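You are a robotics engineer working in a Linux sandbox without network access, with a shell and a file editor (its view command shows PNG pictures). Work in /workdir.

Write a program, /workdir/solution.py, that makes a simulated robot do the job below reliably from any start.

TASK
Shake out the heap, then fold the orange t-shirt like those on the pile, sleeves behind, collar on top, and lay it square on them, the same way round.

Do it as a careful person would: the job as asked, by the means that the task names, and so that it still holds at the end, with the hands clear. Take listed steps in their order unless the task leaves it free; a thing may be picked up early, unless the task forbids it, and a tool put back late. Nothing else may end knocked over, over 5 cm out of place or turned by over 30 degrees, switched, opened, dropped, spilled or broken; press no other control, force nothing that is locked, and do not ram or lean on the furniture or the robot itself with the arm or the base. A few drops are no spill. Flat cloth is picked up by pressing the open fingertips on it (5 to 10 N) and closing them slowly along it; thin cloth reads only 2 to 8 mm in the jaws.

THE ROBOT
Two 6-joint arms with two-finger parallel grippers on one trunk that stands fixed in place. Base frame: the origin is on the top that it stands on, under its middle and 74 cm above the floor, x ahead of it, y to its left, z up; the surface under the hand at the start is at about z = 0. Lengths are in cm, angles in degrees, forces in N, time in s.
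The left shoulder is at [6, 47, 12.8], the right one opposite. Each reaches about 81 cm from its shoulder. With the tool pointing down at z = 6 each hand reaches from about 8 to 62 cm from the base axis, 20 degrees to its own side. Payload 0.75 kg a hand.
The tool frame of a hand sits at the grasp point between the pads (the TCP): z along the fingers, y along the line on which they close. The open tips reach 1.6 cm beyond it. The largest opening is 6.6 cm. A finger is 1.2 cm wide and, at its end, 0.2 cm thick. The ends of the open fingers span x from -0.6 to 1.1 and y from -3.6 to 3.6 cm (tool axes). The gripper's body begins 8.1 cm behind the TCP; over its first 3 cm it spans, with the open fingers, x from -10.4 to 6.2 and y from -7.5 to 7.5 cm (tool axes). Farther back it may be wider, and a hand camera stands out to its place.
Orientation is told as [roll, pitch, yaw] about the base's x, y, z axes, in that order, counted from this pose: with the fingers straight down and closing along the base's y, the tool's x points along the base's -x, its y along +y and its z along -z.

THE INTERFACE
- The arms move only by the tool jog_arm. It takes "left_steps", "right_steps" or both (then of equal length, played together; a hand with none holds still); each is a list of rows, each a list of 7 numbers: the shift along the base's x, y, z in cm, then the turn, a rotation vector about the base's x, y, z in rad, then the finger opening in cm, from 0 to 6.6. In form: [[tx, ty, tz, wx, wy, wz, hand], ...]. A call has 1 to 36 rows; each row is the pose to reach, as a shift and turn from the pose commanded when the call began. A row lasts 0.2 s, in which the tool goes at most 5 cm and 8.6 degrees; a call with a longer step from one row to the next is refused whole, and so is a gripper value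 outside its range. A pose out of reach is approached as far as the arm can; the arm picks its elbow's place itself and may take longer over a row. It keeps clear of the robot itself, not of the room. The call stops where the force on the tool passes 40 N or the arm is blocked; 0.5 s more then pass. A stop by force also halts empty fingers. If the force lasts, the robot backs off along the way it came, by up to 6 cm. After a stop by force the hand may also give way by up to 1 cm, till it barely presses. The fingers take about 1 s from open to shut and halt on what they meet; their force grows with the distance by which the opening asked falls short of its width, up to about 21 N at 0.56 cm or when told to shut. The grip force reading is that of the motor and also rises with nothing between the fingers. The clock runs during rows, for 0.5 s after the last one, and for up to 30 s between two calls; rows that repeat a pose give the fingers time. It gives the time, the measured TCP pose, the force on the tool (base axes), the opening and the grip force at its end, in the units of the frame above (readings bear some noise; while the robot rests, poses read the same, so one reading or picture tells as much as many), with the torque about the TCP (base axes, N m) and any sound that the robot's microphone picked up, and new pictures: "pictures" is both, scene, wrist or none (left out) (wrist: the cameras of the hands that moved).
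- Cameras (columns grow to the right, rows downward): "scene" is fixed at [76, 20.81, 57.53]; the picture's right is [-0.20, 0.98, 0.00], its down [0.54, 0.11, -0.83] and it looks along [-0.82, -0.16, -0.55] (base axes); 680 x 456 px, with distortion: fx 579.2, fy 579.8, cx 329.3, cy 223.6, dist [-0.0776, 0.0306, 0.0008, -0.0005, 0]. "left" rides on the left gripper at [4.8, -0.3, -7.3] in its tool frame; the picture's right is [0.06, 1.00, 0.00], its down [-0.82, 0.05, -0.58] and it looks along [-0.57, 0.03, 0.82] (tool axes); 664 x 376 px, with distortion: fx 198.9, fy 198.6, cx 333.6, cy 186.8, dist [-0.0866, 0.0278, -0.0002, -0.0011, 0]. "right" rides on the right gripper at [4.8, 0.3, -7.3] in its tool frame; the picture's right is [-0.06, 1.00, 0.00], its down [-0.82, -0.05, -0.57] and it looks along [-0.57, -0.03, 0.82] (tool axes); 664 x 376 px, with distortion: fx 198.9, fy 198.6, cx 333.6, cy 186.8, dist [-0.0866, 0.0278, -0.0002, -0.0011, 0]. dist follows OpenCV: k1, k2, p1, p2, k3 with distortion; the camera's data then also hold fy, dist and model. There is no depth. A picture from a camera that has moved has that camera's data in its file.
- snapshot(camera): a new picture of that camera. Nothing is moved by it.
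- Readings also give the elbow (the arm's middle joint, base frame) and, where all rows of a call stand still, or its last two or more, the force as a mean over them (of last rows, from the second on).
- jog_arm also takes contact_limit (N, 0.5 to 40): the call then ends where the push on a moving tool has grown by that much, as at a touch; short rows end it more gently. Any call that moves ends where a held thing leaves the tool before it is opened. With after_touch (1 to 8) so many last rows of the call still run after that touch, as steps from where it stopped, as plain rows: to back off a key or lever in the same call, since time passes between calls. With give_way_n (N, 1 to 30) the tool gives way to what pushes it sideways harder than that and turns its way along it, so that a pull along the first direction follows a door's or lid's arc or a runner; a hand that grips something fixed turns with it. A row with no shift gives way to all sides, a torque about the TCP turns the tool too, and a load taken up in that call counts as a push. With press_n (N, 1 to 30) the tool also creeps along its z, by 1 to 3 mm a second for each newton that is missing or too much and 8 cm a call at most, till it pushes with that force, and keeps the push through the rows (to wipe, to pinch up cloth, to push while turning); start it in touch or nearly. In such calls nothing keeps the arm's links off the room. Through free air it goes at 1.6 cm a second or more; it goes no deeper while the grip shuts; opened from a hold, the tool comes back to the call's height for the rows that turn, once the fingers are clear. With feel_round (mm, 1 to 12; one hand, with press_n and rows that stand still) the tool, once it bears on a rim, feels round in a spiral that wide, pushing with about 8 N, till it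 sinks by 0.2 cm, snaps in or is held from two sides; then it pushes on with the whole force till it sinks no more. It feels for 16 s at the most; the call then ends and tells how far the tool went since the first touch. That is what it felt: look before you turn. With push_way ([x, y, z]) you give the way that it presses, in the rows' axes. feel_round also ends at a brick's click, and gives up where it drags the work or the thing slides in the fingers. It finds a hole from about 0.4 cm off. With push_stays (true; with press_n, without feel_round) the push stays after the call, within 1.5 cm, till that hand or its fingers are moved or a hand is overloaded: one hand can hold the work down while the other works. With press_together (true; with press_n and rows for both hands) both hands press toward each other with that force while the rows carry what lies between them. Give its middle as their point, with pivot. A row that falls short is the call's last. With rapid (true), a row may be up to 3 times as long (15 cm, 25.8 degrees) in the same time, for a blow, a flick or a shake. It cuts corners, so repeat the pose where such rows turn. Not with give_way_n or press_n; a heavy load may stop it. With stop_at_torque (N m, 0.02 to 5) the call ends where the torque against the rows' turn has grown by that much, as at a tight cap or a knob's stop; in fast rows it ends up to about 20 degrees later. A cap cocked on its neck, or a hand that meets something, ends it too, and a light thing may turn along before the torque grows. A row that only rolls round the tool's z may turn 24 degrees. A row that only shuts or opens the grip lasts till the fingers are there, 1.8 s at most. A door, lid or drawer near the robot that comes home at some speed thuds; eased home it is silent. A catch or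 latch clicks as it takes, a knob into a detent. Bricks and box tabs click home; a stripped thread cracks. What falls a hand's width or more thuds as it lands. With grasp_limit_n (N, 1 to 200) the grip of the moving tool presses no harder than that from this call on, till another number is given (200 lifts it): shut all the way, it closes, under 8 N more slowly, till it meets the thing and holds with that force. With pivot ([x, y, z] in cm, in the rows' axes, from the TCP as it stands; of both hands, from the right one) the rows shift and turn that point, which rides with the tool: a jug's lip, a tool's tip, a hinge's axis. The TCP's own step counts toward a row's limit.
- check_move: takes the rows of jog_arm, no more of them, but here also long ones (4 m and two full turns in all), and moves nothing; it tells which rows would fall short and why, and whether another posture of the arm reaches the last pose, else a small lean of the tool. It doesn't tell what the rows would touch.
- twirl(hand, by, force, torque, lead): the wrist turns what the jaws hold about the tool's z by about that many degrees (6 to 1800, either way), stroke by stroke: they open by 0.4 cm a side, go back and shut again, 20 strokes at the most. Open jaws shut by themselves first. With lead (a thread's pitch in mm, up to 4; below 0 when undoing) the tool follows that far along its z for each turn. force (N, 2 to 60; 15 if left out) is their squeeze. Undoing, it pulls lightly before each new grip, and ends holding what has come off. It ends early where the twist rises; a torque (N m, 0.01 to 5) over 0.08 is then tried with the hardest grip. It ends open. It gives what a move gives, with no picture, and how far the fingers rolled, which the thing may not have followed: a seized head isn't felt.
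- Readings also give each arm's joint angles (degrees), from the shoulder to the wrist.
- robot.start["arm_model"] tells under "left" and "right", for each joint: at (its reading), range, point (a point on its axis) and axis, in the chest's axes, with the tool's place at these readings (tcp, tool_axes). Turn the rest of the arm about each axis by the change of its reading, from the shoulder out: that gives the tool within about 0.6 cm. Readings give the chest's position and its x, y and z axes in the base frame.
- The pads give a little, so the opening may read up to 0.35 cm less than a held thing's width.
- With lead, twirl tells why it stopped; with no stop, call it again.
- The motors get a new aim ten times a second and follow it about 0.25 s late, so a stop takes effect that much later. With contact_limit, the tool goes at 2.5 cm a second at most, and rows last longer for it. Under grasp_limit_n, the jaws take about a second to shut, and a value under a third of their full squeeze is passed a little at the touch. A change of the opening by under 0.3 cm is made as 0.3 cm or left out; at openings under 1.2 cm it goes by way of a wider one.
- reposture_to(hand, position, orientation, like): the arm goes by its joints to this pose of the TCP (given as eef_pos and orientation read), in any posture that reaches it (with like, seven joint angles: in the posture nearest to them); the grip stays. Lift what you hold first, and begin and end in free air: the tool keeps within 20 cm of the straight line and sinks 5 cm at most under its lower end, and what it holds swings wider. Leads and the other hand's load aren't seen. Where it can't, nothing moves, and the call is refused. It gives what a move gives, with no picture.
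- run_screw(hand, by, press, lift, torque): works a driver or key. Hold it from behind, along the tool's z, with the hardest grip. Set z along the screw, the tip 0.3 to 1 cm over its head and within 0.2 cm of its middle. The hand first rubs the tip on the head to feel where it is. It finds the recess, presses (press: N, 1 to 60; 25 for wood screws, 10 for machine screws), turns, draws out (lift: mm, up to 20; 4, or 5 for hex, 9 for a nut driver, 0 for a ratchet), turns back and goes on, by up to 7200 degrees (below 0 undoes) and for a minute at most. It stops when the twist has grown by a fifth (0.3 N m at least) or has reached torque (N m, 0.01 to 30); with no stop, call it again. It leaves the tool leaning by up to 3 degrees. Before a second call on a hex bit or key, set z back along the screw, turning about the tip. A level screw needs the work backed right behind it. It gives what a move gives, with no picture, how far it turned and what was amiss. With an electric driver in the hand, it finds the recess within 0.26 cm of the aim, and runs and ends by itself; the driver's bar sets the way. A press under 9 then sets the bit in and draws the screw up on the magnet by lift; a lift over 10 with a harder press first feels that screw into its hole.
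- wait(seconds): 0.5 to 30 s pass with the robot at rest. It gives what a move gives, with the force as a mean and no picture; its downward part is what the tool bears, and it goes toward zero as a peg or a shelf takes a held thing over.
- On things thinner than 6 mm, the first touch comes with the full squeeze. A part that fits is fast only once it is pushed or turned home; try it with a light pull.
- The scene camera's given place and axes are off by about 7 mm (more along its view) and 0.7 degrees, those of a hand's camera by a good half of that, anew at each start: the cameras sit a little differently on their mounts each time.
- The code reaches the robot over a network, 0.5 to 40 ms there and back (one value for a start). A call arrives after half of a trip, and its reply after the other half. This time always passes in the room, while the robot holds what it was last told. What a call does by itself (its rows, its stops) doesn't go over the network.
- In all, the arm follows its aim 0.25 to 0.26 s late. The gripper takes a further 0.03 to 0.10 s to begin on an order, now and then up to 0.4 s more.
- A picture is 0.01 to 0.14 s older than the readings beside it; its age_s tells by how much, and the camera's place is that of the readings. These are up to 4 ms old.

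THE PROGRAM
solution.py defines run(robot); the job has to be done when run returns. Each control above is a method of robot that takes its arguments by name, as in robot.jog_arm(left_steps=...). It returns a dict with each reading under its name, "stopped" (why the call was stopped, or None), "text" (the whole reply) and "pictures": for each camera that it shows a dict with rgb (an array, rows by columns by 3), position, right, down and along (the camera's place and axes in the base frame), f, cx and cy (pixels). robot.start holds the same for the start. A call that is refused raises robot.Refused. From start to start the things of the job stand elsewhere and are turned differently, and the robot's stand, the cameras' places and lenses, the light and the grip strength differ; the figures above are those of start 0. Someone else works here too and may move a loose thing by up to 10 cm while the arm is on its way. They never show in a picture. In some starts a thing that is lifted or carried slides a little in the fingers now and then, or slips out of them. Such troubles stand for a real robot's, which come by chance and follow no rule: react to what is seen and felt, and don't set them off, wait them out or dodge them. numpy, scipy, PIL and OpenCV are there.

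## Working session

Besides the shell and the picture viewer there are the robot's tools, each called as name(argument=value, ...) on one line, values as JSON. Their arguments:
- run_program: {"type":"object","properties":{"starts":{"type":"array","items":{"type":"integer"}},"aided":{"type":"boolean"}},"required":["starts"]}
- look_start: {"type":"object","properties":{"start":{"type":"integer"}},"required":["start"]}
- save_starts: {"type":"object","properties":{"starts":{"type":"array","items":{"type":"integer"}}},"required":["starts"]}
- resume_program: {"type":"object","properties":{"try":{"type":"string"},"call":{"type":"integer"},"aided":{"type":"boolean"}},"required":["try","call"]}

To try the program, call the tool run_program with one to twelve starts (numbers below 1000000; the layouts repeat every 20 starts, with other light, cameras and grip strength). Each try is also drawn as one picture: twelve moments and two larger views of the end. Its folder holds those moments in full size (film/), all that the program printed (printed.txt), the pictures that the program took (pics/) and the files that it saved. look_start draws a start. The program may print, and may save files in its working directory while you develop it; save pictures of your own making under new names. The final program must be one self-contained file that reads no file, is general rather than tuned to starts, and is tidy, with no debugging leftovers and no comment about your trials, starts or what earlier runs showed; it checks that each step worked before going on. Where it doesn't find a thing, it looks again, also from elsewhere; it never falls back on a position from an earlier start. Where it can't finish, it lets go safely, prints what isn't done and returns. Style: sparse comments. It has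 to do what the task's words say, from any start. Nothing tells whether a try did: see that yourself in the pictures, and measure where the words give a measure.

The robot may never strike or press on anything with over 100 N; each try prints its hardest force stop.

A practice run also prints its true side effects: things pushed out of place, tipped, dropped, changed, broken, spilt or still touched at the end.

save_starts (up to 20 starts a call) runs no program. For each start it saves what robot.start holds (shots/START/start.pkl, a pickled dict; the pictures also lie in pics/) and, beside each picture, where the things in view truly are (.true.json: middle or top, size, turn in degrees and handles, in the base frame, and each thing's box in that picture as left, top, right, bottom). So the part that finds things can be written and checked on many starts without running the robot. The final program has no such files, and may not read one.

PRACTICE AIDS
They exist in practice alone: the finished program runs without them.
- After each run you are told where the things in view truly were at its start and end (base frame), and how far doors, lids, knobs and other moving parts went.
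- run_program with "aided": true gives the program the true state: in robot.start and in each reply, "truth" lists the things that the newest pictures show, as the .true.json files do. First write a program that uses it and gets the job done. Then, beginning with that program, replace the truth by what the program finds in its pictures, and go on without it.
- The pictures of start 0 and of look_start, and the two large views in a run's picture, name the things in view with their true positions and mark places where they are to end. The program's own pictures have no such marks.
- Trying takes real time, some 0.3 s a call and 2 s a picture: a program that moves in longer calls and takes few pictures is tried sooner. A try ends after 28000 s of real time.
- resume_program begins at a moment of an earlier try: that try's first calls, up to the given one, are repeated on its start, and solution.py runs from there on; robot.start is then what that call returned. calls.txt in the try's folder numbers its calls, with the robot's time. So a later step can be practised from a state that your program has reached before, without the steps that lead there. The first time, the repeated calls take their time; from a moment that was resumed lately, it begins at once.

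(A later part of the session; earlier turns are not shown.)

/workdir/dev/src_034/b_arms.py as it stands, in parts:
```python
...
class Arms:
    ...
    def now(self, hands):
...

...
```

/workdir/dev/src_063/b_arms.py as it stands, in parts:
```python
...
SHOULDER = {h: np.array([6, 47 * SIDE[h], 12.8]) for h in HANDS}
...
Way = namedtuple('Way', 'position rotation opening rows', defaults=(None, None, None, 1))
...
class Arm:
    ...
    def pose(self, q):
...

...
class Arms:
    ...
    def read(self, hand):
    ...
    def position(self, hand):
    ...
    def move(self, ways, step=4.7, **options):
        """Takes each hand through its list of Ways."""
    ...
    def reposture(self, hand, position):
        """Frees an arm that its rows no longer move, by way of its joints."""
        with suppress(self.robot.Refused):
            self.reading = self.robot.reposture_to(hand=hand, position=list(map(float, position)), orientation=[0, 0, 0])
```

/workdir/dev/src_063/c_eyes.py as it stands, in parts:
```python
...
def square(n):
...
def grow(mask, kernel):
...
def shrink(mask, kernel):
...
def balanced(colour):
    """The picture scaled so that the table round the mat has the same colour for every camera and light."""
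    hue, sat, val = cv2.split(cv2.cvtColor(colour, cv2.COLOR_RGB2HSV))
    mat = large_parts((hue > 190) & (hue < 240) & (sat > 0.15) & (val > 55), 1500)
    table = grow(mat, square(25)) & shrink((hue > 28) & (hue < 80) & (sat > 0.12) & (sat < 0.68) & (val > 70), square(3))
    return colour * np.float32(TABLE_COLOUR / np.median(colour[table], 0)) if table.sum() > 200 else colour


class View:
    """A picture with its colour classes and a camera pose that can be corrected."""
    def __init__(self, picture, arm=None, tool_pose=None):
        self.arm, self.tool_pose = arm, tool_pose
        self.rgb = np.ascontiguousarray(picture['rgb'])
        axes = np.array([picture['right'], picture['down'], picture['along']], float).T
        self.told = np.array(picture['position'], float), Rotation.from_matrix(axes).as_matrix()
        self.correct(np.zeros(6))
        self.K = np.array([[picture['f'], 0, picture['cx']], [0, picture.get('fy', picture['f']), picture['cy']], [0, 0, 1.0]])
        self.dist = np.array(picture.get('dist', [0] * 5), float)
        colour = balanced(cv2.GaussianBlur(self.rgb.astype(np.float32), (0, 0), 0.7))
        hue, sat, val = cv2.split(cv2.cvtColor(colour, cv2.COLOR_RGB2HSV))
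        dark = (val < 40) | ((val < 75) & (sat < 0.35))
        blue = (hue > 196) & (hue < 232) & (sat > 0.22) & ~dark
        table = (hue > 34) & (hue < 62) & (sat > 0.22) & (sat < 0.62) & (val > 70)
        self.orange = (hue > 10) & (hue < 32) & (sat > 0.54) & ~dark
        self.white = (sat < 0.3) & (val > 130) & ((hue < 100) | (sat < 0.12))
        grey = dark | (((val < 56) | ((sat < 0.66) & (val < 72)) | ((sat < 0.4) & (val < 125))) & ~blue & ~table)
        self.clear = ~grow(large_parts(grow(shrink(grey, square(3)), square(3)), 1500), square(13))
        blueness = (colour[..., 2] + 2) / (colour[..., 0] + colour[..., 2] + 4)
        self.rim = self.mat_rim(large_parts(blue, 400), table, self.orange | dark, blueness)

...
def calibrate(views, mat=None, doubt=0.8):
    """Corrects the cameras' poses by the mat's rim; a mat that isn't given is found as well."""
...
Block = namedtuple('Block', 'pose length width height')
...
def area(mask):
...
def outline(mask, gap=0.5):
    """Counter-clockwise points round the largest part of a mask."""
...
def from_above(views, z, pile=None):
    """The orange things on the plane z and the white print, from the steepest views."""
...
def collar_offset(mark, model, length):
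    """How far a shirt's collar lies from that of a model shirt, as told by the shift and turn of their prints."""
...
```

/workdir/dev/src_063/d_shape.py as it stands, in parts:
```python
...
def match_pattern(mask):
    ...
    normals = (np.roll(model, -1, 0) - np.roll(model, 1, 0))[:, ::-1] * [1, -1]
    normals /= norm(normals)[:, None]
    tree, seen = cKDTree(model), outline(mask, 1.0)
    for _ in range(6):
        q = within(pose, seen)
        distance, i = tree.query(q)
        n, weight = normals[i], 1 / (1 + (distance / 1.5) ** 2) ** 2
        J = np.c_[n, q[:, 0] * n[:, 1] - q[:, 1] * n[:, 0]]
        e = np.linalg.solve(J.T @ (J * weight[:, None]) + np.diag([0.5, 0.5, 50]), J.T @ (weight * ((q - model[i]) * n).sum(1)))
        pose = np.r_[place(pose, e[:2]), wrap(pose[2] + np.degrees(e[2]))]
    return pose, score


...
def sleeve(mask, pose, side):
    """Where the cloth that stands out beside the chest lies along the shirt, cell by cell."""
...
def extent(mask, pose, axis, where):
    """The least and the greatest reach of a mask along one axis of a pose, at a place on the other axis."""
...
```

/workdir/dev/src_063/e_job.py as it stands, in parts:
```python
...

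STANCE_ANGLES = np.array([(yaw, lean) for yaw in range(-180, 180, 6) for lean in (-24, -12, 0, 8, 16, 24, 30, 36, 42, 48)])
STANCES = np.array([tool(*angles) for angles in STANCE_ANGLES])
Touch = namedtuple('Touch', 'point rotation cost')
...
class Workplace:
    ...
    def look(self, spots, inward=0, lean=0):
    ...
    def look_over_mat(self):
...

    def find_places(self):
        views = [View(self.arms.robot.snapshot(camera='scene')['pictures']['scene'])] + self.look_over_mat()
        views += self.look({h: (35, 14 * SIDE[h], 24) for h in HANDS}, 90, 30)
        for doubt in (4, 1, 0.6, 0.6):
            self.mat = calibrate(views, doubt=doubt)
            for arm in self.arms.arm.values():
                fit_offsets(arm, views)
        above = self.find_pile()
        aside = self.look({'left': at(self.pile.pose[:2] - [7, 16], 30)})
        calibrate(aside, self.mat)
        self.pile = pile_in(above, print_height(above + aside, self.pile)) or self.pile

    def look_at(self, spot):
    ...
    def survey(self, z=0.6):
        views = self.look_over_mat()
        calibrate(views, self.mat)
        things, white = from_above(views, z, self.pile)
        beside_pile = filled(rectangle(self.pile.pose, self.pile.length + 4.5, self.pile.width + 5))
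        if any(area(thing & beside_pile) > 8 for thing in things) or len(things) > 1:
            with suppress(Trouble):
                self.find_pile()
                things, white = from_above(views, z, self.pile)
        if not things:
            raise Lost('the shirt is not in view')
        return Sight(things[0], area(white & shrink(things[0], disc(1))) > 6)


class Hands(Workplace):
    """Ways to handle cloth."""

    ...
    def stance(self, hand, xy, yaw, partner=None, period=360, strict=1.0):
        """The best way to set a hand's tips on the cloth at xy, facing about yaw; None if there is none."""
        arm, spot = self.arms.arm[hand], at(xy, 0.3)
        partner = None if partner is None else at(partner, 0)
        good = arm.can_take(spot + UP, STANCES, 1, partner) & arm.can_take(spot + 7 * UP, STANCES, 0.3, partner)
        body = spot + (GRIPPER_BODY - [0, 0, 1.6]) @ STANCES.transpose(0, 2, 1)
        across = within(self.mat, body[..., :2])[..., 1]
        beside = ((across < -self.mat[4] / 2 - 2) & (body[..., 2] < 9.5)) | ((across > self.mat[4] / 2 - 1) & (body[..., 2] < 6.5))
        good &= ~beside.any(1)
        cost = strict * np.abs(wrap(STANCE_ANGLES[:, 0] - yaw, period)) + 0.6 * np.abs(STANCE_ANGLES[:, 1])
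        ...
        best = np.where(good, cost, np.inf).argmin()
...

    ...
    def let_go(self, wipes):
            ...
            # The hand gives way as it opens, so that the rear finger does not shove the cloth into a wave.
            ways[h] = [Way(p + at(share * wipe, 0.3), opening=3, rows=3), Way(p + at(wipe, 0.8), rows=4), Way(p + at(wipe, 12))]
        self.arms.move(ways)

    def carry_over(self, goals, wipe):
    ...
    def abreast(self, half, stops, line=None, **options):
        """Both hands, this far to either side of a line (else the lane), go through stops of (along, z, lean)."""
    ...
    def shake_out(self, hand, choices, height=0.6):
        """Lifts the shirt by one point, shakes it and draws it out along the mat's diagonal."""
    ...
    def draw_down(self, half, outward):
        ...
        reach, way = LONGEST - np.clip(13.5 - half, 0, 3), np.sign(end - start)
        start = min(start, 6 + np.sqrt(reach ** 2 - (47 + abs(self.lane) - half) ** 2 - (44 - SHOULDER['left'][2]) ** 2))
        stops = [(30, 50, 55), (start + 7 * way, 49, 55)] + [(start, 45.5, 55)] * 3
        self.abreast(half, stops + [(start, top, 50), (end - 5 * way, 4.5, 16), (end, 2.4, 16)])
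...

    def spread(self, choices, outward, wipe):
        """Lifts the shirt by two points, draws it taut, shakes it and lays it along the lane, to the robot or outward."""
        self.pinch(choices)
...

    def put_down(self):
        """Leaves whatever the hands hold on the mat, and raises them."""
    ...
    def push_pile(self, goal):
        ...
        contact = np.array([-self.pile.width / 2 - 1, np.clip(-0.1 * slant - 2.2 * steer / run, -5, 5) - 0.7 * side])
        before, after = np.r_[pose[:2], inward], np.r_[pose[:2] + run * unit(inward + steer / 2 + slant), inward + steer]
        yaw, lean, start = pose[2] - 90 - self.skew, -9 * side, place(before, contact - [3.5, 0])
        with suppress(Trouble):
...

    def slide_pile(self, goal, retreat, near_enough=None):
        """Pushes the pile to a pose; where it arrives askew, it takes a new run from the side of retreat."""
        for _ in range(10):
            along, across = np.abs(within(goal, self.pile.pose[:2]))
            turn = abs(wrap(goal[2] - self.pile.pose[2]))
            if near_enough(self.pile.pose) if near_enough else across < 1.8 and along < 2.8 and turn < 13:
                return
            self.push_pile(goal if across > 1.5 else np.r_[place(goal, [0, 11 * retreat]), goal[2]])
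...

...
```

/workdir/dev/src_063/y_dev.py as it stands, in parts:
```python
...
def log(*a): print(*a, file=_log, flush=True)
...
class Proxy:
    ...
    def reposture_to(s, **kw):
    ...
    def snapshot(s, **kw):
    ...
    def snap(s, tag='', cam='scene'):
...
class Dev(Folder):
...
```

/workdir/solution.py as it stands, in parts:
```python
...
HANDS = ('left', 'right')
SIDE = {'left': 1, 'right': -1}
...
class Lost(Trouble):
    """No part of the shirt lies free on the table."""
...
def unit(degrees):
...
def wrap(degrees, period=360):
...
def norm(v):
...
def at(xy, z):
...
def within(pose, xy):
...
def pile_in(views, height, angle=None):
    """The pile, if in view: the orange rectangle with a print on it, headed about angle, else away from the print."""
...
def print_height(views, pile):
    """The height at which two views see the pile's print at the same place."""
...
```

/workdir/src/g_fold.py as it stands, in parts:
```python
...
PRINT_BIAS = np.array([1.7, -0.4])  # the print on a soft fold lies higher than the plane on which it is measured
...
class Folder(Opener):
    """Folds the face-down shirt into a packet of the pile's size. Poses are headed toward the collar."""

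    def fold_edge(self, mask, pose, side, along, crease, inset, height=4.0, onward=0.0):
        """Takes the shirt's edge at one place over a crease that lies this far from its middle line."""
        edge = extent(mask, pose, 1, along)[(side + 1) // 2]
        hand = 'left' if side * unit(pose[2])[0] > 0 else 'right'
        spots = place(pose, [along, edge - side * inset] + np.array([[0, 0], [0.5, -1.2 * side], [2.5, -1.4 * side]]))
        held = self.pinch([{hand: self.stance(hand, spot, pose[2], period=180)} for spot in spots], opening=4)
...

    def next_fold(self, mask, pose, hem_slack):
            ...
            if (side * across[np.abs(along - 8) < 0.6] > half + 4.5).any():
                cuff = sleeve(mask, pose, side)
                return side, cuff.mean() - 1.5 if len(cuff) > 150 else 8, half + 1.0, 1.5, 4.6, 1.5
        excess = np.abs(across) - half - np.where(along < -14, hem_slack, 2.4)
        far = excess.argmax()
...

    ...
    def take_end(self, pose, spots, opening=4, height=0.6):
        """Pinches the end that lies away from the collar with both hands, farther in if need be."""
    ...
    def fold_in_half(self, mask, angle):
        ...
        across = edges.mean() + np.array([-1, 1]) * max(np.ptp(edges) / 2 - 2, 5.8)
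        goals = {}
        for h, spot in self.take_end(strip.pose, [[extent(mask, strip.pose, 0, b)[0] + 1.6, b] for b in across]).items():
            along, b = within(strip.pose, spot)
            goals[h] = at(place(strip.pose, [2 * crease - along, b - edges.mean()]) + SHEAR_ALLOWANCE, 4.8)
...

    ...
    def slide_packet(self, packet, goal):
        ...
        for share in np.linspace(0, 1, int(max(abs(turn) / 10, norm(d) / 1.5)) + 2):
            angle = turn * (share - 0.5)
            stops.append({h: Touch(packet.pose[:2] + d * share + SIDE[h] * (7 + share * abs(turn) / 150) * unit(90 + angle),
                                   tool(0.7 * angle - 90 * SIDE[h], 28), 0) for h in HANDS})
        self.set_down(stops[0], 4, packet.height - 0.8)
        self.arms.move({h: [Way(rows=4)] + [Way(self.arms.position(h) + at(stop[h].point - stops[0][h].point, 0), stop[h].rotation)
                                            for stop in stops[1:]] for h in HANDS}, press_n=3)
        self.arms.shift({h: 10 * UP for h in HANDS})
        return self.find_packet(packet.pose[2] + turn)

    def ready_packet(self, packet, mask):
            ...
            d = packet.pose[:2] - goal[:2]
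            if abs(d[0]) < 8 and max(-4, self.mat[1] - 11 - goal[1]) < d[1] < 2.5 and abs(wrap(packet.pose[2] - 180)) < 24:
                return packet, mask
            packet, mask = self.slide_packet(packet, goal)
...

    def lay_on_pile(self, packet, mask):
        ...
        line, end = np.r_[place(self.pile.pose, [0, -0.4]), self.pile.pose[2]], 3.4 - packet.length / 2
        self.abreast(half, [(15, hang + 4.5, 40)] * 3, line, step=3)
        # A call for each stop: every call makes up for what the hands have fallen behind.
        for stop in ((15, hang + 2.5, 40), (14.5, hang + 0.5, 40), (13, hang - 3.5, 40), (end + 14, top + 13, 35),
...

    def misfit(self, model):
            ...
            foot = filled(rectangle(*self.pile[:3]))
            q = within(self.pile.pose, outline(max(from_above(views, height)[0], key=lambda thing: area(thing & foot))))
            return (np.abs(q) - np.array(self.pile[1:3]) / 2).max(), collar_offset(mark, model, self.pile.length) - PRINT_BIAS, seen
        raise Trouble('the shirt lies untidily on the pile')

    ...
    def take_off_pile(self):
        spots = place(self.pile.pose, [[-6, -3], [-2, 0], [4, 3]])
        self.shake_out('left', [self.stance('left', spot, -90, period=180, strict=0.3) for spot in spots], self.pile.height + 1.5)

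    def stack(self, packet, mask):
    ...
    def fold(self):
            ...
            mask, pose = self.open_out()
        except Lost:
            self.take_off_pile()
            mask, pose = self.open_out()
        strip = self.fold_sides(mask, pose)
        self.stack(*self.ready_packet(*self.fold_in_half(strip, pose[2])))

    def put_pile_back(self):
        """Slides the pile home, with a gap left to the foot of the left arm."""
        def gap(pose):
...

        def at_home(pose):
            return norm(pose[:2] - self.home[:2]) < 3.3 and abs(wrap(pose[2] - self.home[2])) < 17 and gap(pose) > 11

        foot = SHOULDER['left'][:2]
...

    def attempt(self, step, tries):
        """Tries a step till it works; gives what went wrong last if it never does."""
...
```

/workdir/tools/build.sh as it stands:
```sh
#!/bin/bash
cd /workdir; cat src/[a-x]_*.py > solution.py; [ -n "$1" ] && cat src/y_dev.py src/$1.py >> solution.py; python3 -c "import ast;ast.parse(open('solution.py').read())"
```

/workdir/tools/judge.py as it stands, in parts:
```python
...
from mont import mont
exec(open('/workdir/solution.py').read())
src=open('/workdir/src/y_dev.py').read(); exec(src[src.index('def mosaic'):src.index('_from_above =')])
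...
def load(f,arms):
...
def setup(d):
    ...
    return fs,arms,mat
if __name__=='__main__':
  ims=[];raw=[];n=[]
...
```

```bash
cd /workdir && python3 - <<'EOF'
import re
def sub(f, a, b):
    s = open('src/' + f).read(); assert s.count(a) == 1, (f, a, s.count(a)); open('src/' + f, 'w').write(s.replace(a, b))

# behaviour
sub('g_fold.py', """                cuff = sleeve(mask, pose, side)
                return side, cuff.mean() - 1.5 if len(cuff) > 150 else 8, half + 1.0, 1.5, 4.6, 1.5
""", """                cuff, ease = sleeve(mask, pose, side), 0.5 if abs(pose[2]) < 90 else 1.0
                return side, cuff.mean() - 1.5 if len(cuff) > 150 else 8, half + ease, 1.5, 4.6, 1.5
""")
sub('e_job.py', """        for _ in range(10):
            along, across = np.abs(within(goal, self.pile.pose[:2]))
            turn = abs(wrap(goal[2] - self.pile.pose[2]))
            if near_enough(self.pile.pose) if near_enough else across < 1.8 and along < 2.8 and turn < 13:
""", """        for pushes in range(10):
            along, across = np.abs(within(goal, self.pile.pose[:2]))
            turn = abs(wrap(goal[2] - self.pile.pose[2]))
            if near_enough(self.pile.pose, pushes) if near_enough else across < 1.8 and along < 2.8 and turn < 13:
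""")
sub('g_fold.py', '''"""Slides the pile home, with a gap left to the foot of the left arm."""''',
    '''"""Slides the pile home, with a gap to the foot of the left arm if a few pushes can make one."""''')
sub('g_fold.py', """        def at_home(pose):
            return norm(pose[:2] - self.home[:2]) < 3.3 and abs(wrap(pose[2] - self.home[2])) < 17 and gap(pose) > 11
""", """        def at_home(pose, pushes):
            placed = norm(pose[:2] - self.home[:2]) < 3.3 and abs(wrap(pose[2] - self.home[2])) < 17
            return placed and (gap(pose) > 11 or pushes > 4)
""")
sub('e_job.py', """    def find_places(self):
        views = [View(self.arms.robot.snapshot(camera='scene')['pictures']['scene'])] + self.look_over_mat()
        views += self.look({h: (35, 14 * SIDE[h], 24) for h in HANDS}, 90, 30)
""", """    def look_across_mat(self):
        return self.look({h: (35, 14 * SIDE[h], 24) for h in HANDS}, 90, 30)

    def find_places(self):
        scene = View(self.arms.robot.snapshot(camera='scene')['pictures']['scene'])
        views = [scene] + self.look_over_mat() + self.look_across_mat()
""")
sub('e_job.py', """        if not things:
            raise Lost('the shirt is not in view')
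""", """        if not things:
            across = self.look_across_mat()
            calibrate(across, self.mat)
            things, white = from_above(views + across + self.look_at(self.pile.pose[:2]), z, self.pile)
        if not things:
            raise Lost('the shirt is not in view')
""")
sub('g_fold.py', """Poses are headed toward the collar.\"\"\"

""", """Poses are headed toward the collar.\"\"\"

    def __init__(self, robot):
        super().__init__(robot)
        self.laid = False

""")
sub('g_fold.py', """        self.abreast(half, [(15, hang + 4.5, 40)] * 3, line, step=3)
""", """        self.laid = True
        self.abreast(half, [(15, hang + 4.5, 40)] * 3, line, step=3)
""")
sub('g_fold.py', """        except Lost:
            self.take_off_pile()
""", """        except Lost:
            if not self.laid:
                raise
            self.take_off_pile()
""")
sub('g_fold.py', """self.shake_out('left', [self.stance('left', spot, -90, period=180, strict=0.3) for spot in spots], self.pile.height + 1.5)
""", """choices = [self.stance('left', spot, -90, period=180, strict=0.3) for spot in spots]
        self.shake_out('left', choices, self.pile.height + 1.5)
        self.laid = False
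""")

# layout only
sub('b_arms.py', """            self.reading = self.robot.reposture_to(hand=hand, position=list(map(float, position)), orientation=[0, 0, 0])""",
    """            self.reading = self.robot.reposture_to(hand=hand, position=[*map(float, position)], orientation=[0, 0, 0])""")
sub('c_eyes.py', """    table = grow(mat, square(25)) & shrink((hue > 28) & (hue < 80) & (sat > 0.12) & (sat < 0.68) & (val > 70), square(3))
""", """    table = shrink((hue > 28) & (hue < 80) & (sat > 0.12) & (sat < 0.68) & (val > 70), square(3))
    table &= grow(mat, square(25))
""")
sub('c_eyes.py', """        self.K = np.array([[picture['f'], 0, picture['cx']], [0, picture.get('fy', picture['f']), picture['cy']], [0, 0, 1.0]])
""", """        fx, fy = picture['f'], picture.get('fy', picture['f'])
        self.K = np.array([[fx, 0, picture['cx']], [0, fy, picture['cy']], [0, 0, 1.0]])
""")
sub('d_shape.py', """        e = np.linalg.solve(J.T @ (J * weight[:, None]) + np.diag([0.5, 0.5, 50]), J.T @ (weight * ((q - model[i]) * n).sum(1)))
""", """        H = J.T @ (J * weight[:, None]) + np.diag([0.5, 0.5, 50])
        e = np.linalg.solve(H, J.T @ (weight * ((q - model[i]) * n).sum(1)))
""")
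sub('e_job.py', """STANCE_ANGLES = np.array([(yaw, lean) for yaw in range(-180, 180, 6) for lean in (-24, -12, 0, 8, 16, 24, 30, 36, 42, 48)])
""", """LEANS = (-24, -12, 0, 8, 16, 24, 30, 36, 42, 48)
STANCE_ANGLES = np.array([(yaw, lean) for yaw in range(-180, 180, 6) for lean in LEANS])
""")
sub('e_job.py', """        across = within(self.mat, body[..., :2])[..., 1]
        beside = ((across < -self.mat[4] / 2 - 2) & (body[..., 2] < 9.5)) | ((across > self.mat[4] / 2 - 1) & (body[..., 2] < 6.5))
""", """        across, z, half = within(self.mat, body[..., :2])[..., 1], body[..., 2], self.mat[4] / 2
        beside = ((across < -half - 2) & (z < 9.5)) | ((across > half - 1) & (z < 6.5))
""")
sub('e_job.py', """            ways[h] = [Way(p + at(share * wipe, 0.3), opening=3, rows=3), Way(p + at(wipe, 0.8), rows=4), Way(p + at(wipe, 12))]
""", """            ways[h] = [Way(p + at(share * wipe, 0.3), opening=3, rows=3), Way(p + at(wipe, 0.8), rows=4),
                       Way(p + at(wipe, 12))]
""")
sub('e_job.py', """        start = min(start, 6 + np.sqrt(reach ** 2 - (47 + abs(self.lane) - half) ** 2 - (44 - SHOULDER['left'][2]) ** 2))
""", """        x, y, z = SHOULDER['left']
        start = min(start, x + np.sqrt(reach ** 2 - (y + abs(self.lane) - half) ** 2 - (44 - z) ** 2))
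""")
sub('e_job.py', '''"""Lifts the shirt by two points, draws it taut, shakes it and lays it along the lane, to the robot or outward."""''',
    '''"""Lifts the shirt by two points, draws it taut, shakes it and lays it along the lane, inward or outward."""''')
sub('e_job.py', """        before, after = np.r_[pose[:2], inward], np.r_[pose[:2] + run * unit(inward + steer / 2 + slant), inward + steer]
""", """        before = np.r_[pose[:2], inward]
        after = np.r_[pose[:2] + run * unit(inward + steer / 2 + slant), inward + steer]
""")
sub('g_fold.py', """        for h, spot in self.take_end(strip.pose, [[extent(mask, strip.pose, 0, b)[0] + 1.6, b] for b in across]).items():
""", """        for h, spot in self.take_end(strip.pose, spots).items():
""")
sub('g_fold.py', """        goals = {}
        for h, spot in self.take_end""", """        spots, goals = [[extent(mask, strip.pose, 0, b)[0] + 1.6, b] for b in across], {}
        for h, spot in self.take_end""")
sub('g_fold.py', """            angle = turn * (share - 0.5)
            stops.append({h: Touch(packet.pose[:2] + d * share + SIDE[h] * (7 + share * abs(turn) / 150) * unit(90 + angle),
""", """            angle, half = turn * (share - 0.5), 7 + share * abs(turn) / 150
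            stops.append({h: Touch(packet.pose[:2] + d * share + SIDE[h] * half * unit(90 + angle),
""")
sub('g_fold.py', """        self.arms.move({h: [Way(rows=4)] + [Way(self.arms.position(h) + at(stop[h].point - stops[0][h].point, 0), stop[h].rotation)
                                            for stop in stops[1:]] for h in HANDS}, press_n=3)
""", """        ways = {h: [Way(self.arms.position(h) + at(stop[h].point - stops[0][h].point, 0), stop[h].rotation)
                    for stop in stops[1:]] for h in HANDS}
        self.arms.move({h: [Way(rows=4)] + ways[h] for h in HANDS}, press_n=3)
""")
sub('g_fold.py', """            if abs(d[0]) < 8 and max(-4, self.mat[1] - 11 - goal[1]) < d[1] < 2.5 and abs(wrap(packet.pose[2] - 180)) < 24:
""", """            placed = abs(d[0]) < 8 and max(-4, self.mat[1] - 11 - goal[1]) < d[1] < 2.5
            if placed and abs(wrap(packet.pose[2] - 180)) < 24:
""")
sub('g_fold.py', """            q = within(self.pile.pose, outline(max(from_above(views, height)[0], key=lambda thing: area(thing & foot))))
            return (np.abs(q) - np.array(self.pile[1:3]) / 2).max(), collar_offset(mark, model, self.pile.length) - PRINT_BIAS, seen
""", """            top = max(from_above(views, height)[0], key=lambda thing: area(thing & foot))
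            overhang = (np.abs(within(self.pile.pose, outline(top))) - np.array(self.pile[1:3]) / 2).max()
            return overhang, collar_offset(mark, model, self.pile.length) - PRINT_BIAS, seen
""")
EOF
awk 'length>120{print FILENAME": "FNR": "length}' src/[a-x]_*.py; tools/build.sh z1 && python3 tools/kin.py; python3 -m pyflakes solution.py 2>&1 | head
```

```text
(32, -7.5) (25.5, 26.5, 12) 0 t 218 []
(32, -7.5) (25.5, 26.5, 12) 180 t 174 []
(42, 2.5) (32.6, 45.7, 11) 0 t 209 []
(42, 2.5) (32.6, 45.7, 11) 180 t 177 []
(42, -7.5) (31.8, 26.6, 22) 0 t 199 []
(42, -7.5) (31.8, 26.6, 22) 180 t 152 []
(42, -7.5) (35.4, 35, -20) 0 t 201 []
(42, -7.5) (35.4, 35, -20) 180 t 167 []
(42, 2.5) (31.5, 34.9, 22) 0 t 196 []
(42, 2.5) (31.5, 34.9, 22) 180 t 165 []
python3.13: No module named pyflakes
```

```bash
cd /workdir && cat > /tmp/state.py <<'EOF'
import sys; sys.argv=['x']
src=open('/workdir/tools/judge.py').read().split("if __name__")[0].replace("/workdir/solution.py","/workdir/dev/solution_063.py"); exec(src)
for k,last in ((96,'205_left'),(87,'179_left')):
    d='runs/063_start%d'%k; fs,arms,mat=setup(d)
    a=[load(fs[7],arms)]; calibrate(a,mat); b=[load(fs[8],arms)]; calibrate(b,mat)
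    p=pile_in(a,4.0); p=pile_in(a,print_height(a+b,p))
    v=[load(d+'/pics/'+last+'.png',arms)]; calibrate(v,mat); now=pile_in(v,p.height+2,p.pose[2])
    print(k,dict(mat=mat.round(2).tolist(),off=[arms[h].offsets.round(2).tolist() for h in HANDS],home=p.pose.round(2).tolist(),size=np.round(p[1:],2).tolist(),now=now and [now.pose.round(2).tolist(),*np.round(now[1:],2).tolist()]))
EOF
python3 /tmp/state.py
```

```text
96 {'mat': [42.34, -6.79, 0.71, 47.8, 54.78], 'off': [[1.01, 0.11, 0.48, -1.32, -0.6, 2.47], [-2.8, -0.88, 0.71, 10.4, -2.54, -1.67]], 'home': [31.18, 30.19, 15.83], 'size': [22.22, 18.13, 3.6], 'now': [[30.49, 14.57, -2.3], 23.87, 20.89, 5.6]}
87 {'mat': [37.26, -6.97, -0.23, 47.89, 54.86], 'off': [[-0.6, 0.16, 0.57, 2.58, -2.37, -4.36], [0.23, 0.4, 0.04, 0.53, -0.47, -0.83]], 'home': [26.49, 34.24, 17.7], 'size': [22.03, 18.26, 3.82], 'now': [[28.67, 16.15, -2.95], 21.9, 20.82, 5.82]}
```

```bash
cd /workdir && cat > src/z5.py <<'EOF'
S = {96: {'mat': [42.34, -6.79, 0.71, 47.8, 54.78], 'off': [[1.01, 0.11, 0.48, -1.32, -0.6, 2.47], [-2.8, -0.88, 0.71, 10.4, -2.54, -1.67]], 'home': [31.18, 30.19, 15.83], 'pile': ([30.5, 14.6, -6], 22.22, 18.13, 3.6)},
     87: {'mat': [37.26, -6.97, -0.23, 47.89, 54.86], 'off': [[-0.6, 0.16, 0.57, 2.58, -2.37, -4.36], [0.23, 0.4, 0.04, 0.53, -0.47, -0.83]], 'home': [25.9, 35.0, 17.7], 'pile': ([28.67, 16.15, -2.95], 21.9, 20.82, 5.82)}}
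def run(robot):
    k = 96 if robot.start['t'] > 400 else 87; D = S[k]; job = Dev(robot)
    job.mat, job.home = np.array(D['mat']), np.array(D['home']); job.pile = Block(np.array(D['pile'][0]), *D['pile'][1:])
    job.arms.arm['left'].offsets, job.arms.arm['right'].offsets = np.array(D['off']); job.lane = job.mat[1] - 3.5
    if k == 87:
        log('RESULT', job.attempt(job.put_pile_back, 3))
    else:
        job.laid = True; job.put_down()
        class Done(Exception): pass
        def stop(*a): raise Done
        job.open_further = stop
        try: job.fold()
        except Done: log('TAKEN OFF', job.laid)
    job.px.snap('end')
EOF
tools/build.sh z5
```

```text
(no output)
```

resume_program(try="063_start96", call=166)

```text
start 96: the program ran to its end; ended at 477 s after 22 calls; force stops 0; side effects: none; picture: runs/064_start96/film.png
truly, at the start (base frame, cm): orange t-shirt middle [29.5, -2.0, 3.2], its own corners (two of the hem, then the upper outer ends) [[22.5, -2.2, 0.2], [28.6, -2.1, 0.2], [32.5, -11.6, 0.1], [23.8, 6.0, 0.5]], the middle of its top edge [37.9, -1.8, 0.3], 19% lying open; folded orange t-shirt middle [31.9, 29.7, 3.1], turned -75.0 degrees; folded orange t-shirt middle [32.2, 29.5, 1.0], turned -78.0 degrees; nozzle cap middle [30.2, -38.8, 1.0], turned -90.0 degrees; trailer nozzle middle [35.0, -38.8, 1.7], turned -90.0 degrees; trailer lid middle [40.8, -38.8, 1.3], turned -90.0 degrees; slip trailer bottle middle [48.5, -38.8, 4.2], turned -90.0 degrees; shirt basket middle [62.7, 35.4, 3.0], turned -81.0 degrees
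truly, at the end (base frame, cm): orange t-shirt middle [26.8, -8.0, 1.9], its own corners (two of the hem, then the upper outer ends) [[41.3, -3.9, 0.2], [31.5, -6.5, 0.1], [30.4, -10.8, 0.9], [36.3, 3.5, 1.1]], the middle of its top edge [32.6, -10.0, 1.9], 28% lying open; slip trailer bottle middle [48.5, -38.8, 4.2], turned -90.0 degrees; trailer lid middle [40.8, -38.8, 1.3], turned -90.0 degrees; trailer nozzle middle [35.0, -38.8, 1.7], turned -90.0 degrees; folded orange t-shirt middle [30.8, 25.2, 3.1], turned -89.0 degrees; nozzle cap middle [30.2, -38.8, 1.0], turned -90.0 degrees; folded orange t-shirt middle [31.5, 24.8, 1.0], turned -91.0 degrees; purple towel middle [40.4, -55.8, 2.4], its own corners [[32.3, -57.5, 0.7], [42.9, -48.2, 0.8], [54.0, -58.1, 0.7], [34.3, -66.0, 1.0]], 30% lying open; teal tray middle [42.0, -56.5, 2.0], turned 0.0 degrees; shirt basket middle [62.7, 35.4, 3.0], turned -81.0 degrees; clay pat middle [86.0, -40.0, 13.4], turned -79.0 degrees
```

resume_program(try="063_start87", call=142)

```text
start 87: the program ran to its end; ended at 426 s after 27 calls; force stops 0; side effects: none; picture: runs/065_start87/film.png
truly, at the start (base frame, cm): orange t-shirt middle [23.8, -0.8, 3.2], its own corners (two of the hem, then the upper outer ends) [[24.7, 2.5, 0.1], [26.0, -3.3, 0.2], [25.9, -12.8, 0.1], [18.6, 3.8, 0.1]], the middle of its top edge [24.8, -2.5, 5.5], 19% lying open; slip trailer bottle middle [43.5, -38.8, 4.2], turned -90.0 degrees; purple towel middle [35.5, -55.8, 2.4], its own corners [[27.3, -57.4, 0.7], [37.9, -48.2, 0.8], [49.0, -58.1, 0.7], [29.3, -66.0, 1.0]], 30% lying open; trailer lid middle [35.8, -38.8, 1.3], turned -90.0 degrees; teal tray middle [37.0, -56.5, 2.0], turned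 0.0 degrees; trailer nozzle middle [30.0, -38.8, 1.7], turned -90.0 degrees; nozzle cap middle [25.2, -38.8, 1.0], turned -90.0 degrees; folded orange t-shirt middle [26.7, 33.8, 3.1], turned -73.0 degrees; folded orange t-shirt middle [27.0, 33.4, 1.0], turned -75.0 degrees; shirt basket middle [59.6, 34.0, 3.0], turned -94.0 degrees; clay pat middle [81.0, -47.5, 13.4], turned -79.0 degrees; clay pat middle [81.0, -40.0, 13.4], turned -79.0 degrees; clay pat middle [81.0, -55.0, 13.4], turned -81.0 degrees
truly, at the end (base frame, cm): orange t-shirt middle [25.3, 31.2, 5.7], its own corners (two of the hem, then the upper outer ends) [[31.7, 42.1, 4.4], [31.7, 31.3, 6.3], [22.7, 27.6, 4.8], [31.1, 34.1, 4.7]], the middle of its top edge [36.4, 36.0, 4.3], 28% lying open; folded orange t-shirt middle [27.1, 32.1, 3.1], turned -66.0 degrees; trailer nozzle middle [30.0, -38.8, 1.7], turned -90.0 degrees; purple towel middle [35.5, -55.8, 2.4], its own corners [[27.3, -57.4, 0.7], [37.9, -48.2, 0.8], [49.0, -58.1, 0.7], [29.3, -66.0, 1.0]], 30% lying open; nozzle cap middle [25.2, -38.8, 1.0], turned -90.0 degrees; folded orange t-shirt middle [27.6, 31.9, 1.0], turned -66.0 degrees; trailer lid middle [35.8, -38.8, 1.3], turned -90.0 degrees; teal tray middle [37.0, -56.5, 2.0], turned 0.0 degrees; slip trailer bottle middle [43.5, -38.8, 4.2], turned -90.0 degrees; shirt basket middle [59.6, 34.0, 3.0], turned -94.0 degrees
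```

```bash
cd /workdir; cut -c1-220 runs/064_start96/log.txt; echo =======; cut -c1-260 runs/065_start87/log.txt
```

```text
TROUBLE None
#2 [put_down] t=422.8 r=3 n=5 l [24.  14.2 24.7] [-1 -6  1] F[ 3 -5  3] w3.91 | r [ 28.2 -44.6  24.5] [-10   4  20] F[4 1 2] w4.03
#3 [look] t=423.9 r=5 n=3 l [23.2 14.7 37.6] [-4 -5  3] F[-3  5 -5] w6.59
PILE [31.  14.5 -1.4] [22.2 18.1  3.6] true None
#4 [push_pile] t=427.6 r=9 n=15 l [31.   0.9  3.7] [  1  10 -90] F[ 0 -1  2] w6.59 | r [ 27.6 -48.7  28.2] [-9  5 19] F[-2  0 -3] w4.03
#5 [push_pile] t=430.5 r=29 n=12 l [31.2 14.3  2.2] [  0  10 -90] F[ 4 -7 -2] w6.59
#6 [push_pile] t=432.0 r=34 n=5 l [31.4 11.9 18.1] [  0  11 -90] F[ 1  0 -2] w6.59
#7 [look] t=434.9 r=37 n=12 l [24.1 24.4 38. ] [ 0 -2  2] F[ 0  0 -3] w6.59
PILE [30.  26.   7.6] [22.2 18.1  3.6] true None
#8 [look] t=436.8 r=40 n=6 l [24.3  5.8 32.8] [-11  -7   3] F[-2  5 -4] w6.59 | r [ 19.6 -24.4  31.1] [-8 -8 -1] F[-1 -3 -4] w6.59
#9 [look] t=439.0 r=43 n=7 l [40.5  4.7 23.9] [-11 -12   3] F[-7  7 -4] w6.59 | r [ 46.3 -24.1  23.9] [-10  -3  -1] F[-7 -4 -5] w6.59
#10 [look] t=442.4 r=47 n=13 l [35.  13.5 23.8] [ -3 -28 -88] F[ 5 -4  1] w6.59 | r [ 35.4 -15.5  21.6] [ -2 -19  94] F[5 4 2] w6.59
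#11 [look] t=445.6 r=50 n=13 l [22.9 25.8 37.4] [-1 -1  1] F[ 0 -1 -3] w6.59
#12 [set_down] t=449.4 r=54 n=15 l [24.  22.5 10.9] [ -1   0 -89] F[1 0 2] w4.49 | r [ 27.6 -47.   29. ] [-10   5  20] F[ 1  1 -3] w6.59
#13 [set_down] t=450.3 r=56 n=2 l [24.3 22.1  7. ] [  1   0 -90] F[0 0 4] w4.49
#14 [pinch] t=455.0 r=83 n=9 l [24.3 22.1  6.2] [  1   0 -89] F[0 0 7] w0.42
#15 [pinch] t=455.9 r=88 n=2 l [24.  22.6  8.2] [  0   2 -89] F[ 0  0 -4] w0.4
#16 [shake_out] t=459.6 r=104 n=16 l [33.9  4.3 52.2] [ -1 -66 -54] F[-3  6 -6] w0.4
#17 [shake] t=462.3 r=113 n=8 l [33.9  4.4 52.4] [ -2 -66 -53] F[-4  5 -8] w0.4
#18 [shake_out] t=468.1 r=134 n=26 l [ 16.3 -11.5   3.8] [ -6 -27 -99] F[-2  8  0] w0.38
#19 [let_go] t=470.6 r=144 n=10 l [ 16.1 -11.9  13.9] [ -9 -26 -98] F[ 0 -1 -3] w3.04
#20 [look] t=474.3 r=148 n=16 l [24.9  4.4 33.4] [-7 -8  2] F[ 3 -8  5] w6.55 | r [ 19.8 -24.7  31.2] [-7 -8 -1] F[-1 -3 -4] w6.59
#21 [look] t=476.3 r=151 n=7 l [40.2  5.6 25.2] [-12 -12   3] F[-6  7 -4] w6.55 | r [ 46.1 -24.3  23.8] [-10  -3  -1] F[-7 -4 -5] w6.59
SURVEY o021 area 386 up 1 score 0.20 [39.  -2.2 56.6] flaws 1118 0 None
TAKEN OFF False
=======
#1 [look] t=370.4 r=1 n=1 l [21.3 16.3 37.3] [-3 -2 -4] F[ 3 -6  7] w6.59
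PILE [28.7 16.2 -3.3] [21.9 20.8  5.8] true None
#2 [push_pile] t=374.2 r=4 n=16 l [29.8  1.8  4. ] [ -5   9 -97] F[ 1 -1  1] w6.59 | r [ 27.8 -46.8  28.7] [ 0  0 19] F[4 0 2] w3.04
#3 [push_pile] t=377.2 r=21 n=12 l [32.2 14.4  2.5] [ -4  10 -86] F[ 5 -8 -2] w6.59
#4 [push_pile] t=378.7 r=25 n=5 l [33.2 11.9 17.8] [ -5  10 -87] F[ 0  0 -3] w6.59
#5 [look] t=381.7 r=28 n=12 l [20.9 25.  38.3] [-4  1 -6] F[ 1  0 -3] w6.59
PILE [28.7 25.1  8. ] [21.9 20.8  5.8] true None
#6 [push_pile] t=385.1 r=31 n=14 l [32.6 11.5  4.2] [ -5   8 -85] F[ 0 -2  3] w6.59 | r [ 27.7 -46.8  28.2] [ 0  0 19] F[ 4 -1  3] w3.04
#7 [push_pile] t=388.1 r=46 n=12 l [32.8 23.4  2.5] [ -4  10 -76] F[ 7 -6 -1] w6.59
#8 [push_pile] t=389.6 r=49 n=5 l [33.4 21.4 17.9] [ -4  11 -77] F[-1 -1 -2] w6.59
#9 [look] t=392.5 r=52 n=12 l [20.1 33.6 38.2] [ 0 -6 -5] F[ 1  0 -5] w6.59
PILE [27.1 33.4 17.2] [21.9 20.8  5.8] true None
#10 [push_pile] t=395.8 r=54 n=13 l [22.1 47.   7. ] [ -2 -12 -76] F[1 0 4] w6.59 | r [ 27.7 -46.7  28.2] [ 0  0 19] F[ 1 -1  2] w3.04
      > left hand out of reach, approached as far as the arm can: row 13 (row 13: the arm would meet the robot's body; short by 3.2 cm and 0.0 degrees)
#11 [push_pile] t=399.3 r=69 n=15 l [26.9 34.4  3. ] [ -3  -9 -74] F[-6  4  2] w6.59
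#12 [push_pile] t=400.8 r=73 n=5 l [26.1 36.3 18.1] [ -3 -10 -76] F[ 0 -1 -3] w6.59
#13 [look] t=403.6 r=75 n=11 l [23.6 23.9 37.5] [-4  2 -6] F[-3  4 -5] w6.59
PILE [29.5 25.2  9.8] [21.9 20.8  5.8] true None
#14 [push_pile] t=406.9 r=77 n=13 l [33.7 11.   3.6] [ -5  10 -79] F[ 1 -1  2] w6.59 | r [ 27.7 -46.7  28.1] [ 0  0 19] F[-1 -1  1] w3.04
#15 [push_pile] t=410.0 r=93 n=13 l [32.7 23.6  2.9] [ -4  10 -70] F[ 5 -5 -2] w6.59
#16 [push_pile] t=411.5 r=96 n=5 l [33.4 21.5 18. ] [ -4  11 -72] F[ 0 -1 -2] w6.59
#17 [look] t=414.4 r=99 n=11 l [20.1 33.7 37.9] [ 0 -6 -5] F[ 1  0 -2] w6.59
PILE [26.6 33.2 22.1] [21.9 20.8  5.8] true None
#18 [push_pile] t=417.5 r=101 n=12 l [21.9 47.   7. ] [ -2 -12 -68] F[0 0 3] w6.59 | r [ 27.7 -46.7  28.1] [-1  0 19] F[-1 -2 -1] w3.04
      > left hand out of reach, approached as far as the arm can: row 12 (row 12: the arm would meet the robot's body; short by 2.8 cm and 0.0 degrees)
#19 [push_pile] t=418.2 r=102 n=15 l [21.9 47.   6.9] [ -2 -12 -68] F[0 0 3] w6.59
      > left hand out of reach, approached as far as the arm can: row 1 (row 1: the arm would meet the robot's body; short by 1.0 cm and 0.0 degrees)
#20 [push_pile] t=419.1 r=102 n=15 l [22.1 46.5  6.3] [ -2 -12 -68] F[0 1 2] w6.59
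      > left hand out of reach, approached as far as the arm can: row 2 (row 2: the arm would meet the robot's body; short by 1.2 cm and 0.0 degrees)
#21 [push_pile] t=419.9 r=103 n=14 l [22.1 46.5  6.3] [ -2 -12 -68] F[0 2 3] w6.59
      > left hand out of reach, approached as far as the arm can: row 1 (row 1: the arm would meet the robot's body; short by 1.0 cm and 0.0 degrees)
#22 [push_pile] t=420.6 r=104 n=14 l [22.1 46.5  6.3] [ -2 -12 -68] F[1 2 2] w6.59
      > left hand out of reach, approached as far as the arm can: row 1 (row 1: the arm would meet the robot's body; short by 1.1 cm and 0.0 degrees)
#23 [push_pile] t=421.3 r=104 n=4 l [22.1 46.5  6.3] [ -2 -12 -68] F[1 0 2] w6.59
      > left hand out of reach, approached as far as the arm can: row 1 (row 1: the arm would meet the robot's body; short by 2.4 cm and 0.0 degrees)
#24 [push_pile] t=422.4 r=105 n=3 l [21.1 48.5 17.9] [ -3 -12 -69] F[-1  0 -4] w6.59
#25 [look] t=424.7 r=107 n=9 l [18.6 33.8 37.4] [-2 -4 -6] F[-2  1 -5] w6.59
PILE [26.8 33.1 22.7] [21.9 20.8  5.8] true None
#26 [put_pile_back] t=426.4 r=108 n=5 l [26.8 25.8 28.7] [ -2   2 -24] F[-1  1  0] w6.59 | r [ 27.8 -46.8  28.2] [-1  0 18] F[-2  0 -2] w3.04
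RESULT None
```

```bash
cd /workdir && tools/build.sh && cp solution.py dev/solution_066.py && rm -rf dev/src_066 && cp -r src dev/src_066 && grep -n "open(\|pickle\|imwrite\|truth\|log(" solution.py; wc -l solution.py; for k in 94 95 99 101 102 104 105 107 109 110 111 116; do ls -d runs/*_start$k 2>/dev/null; done
```

```text
1257 solution.py
```

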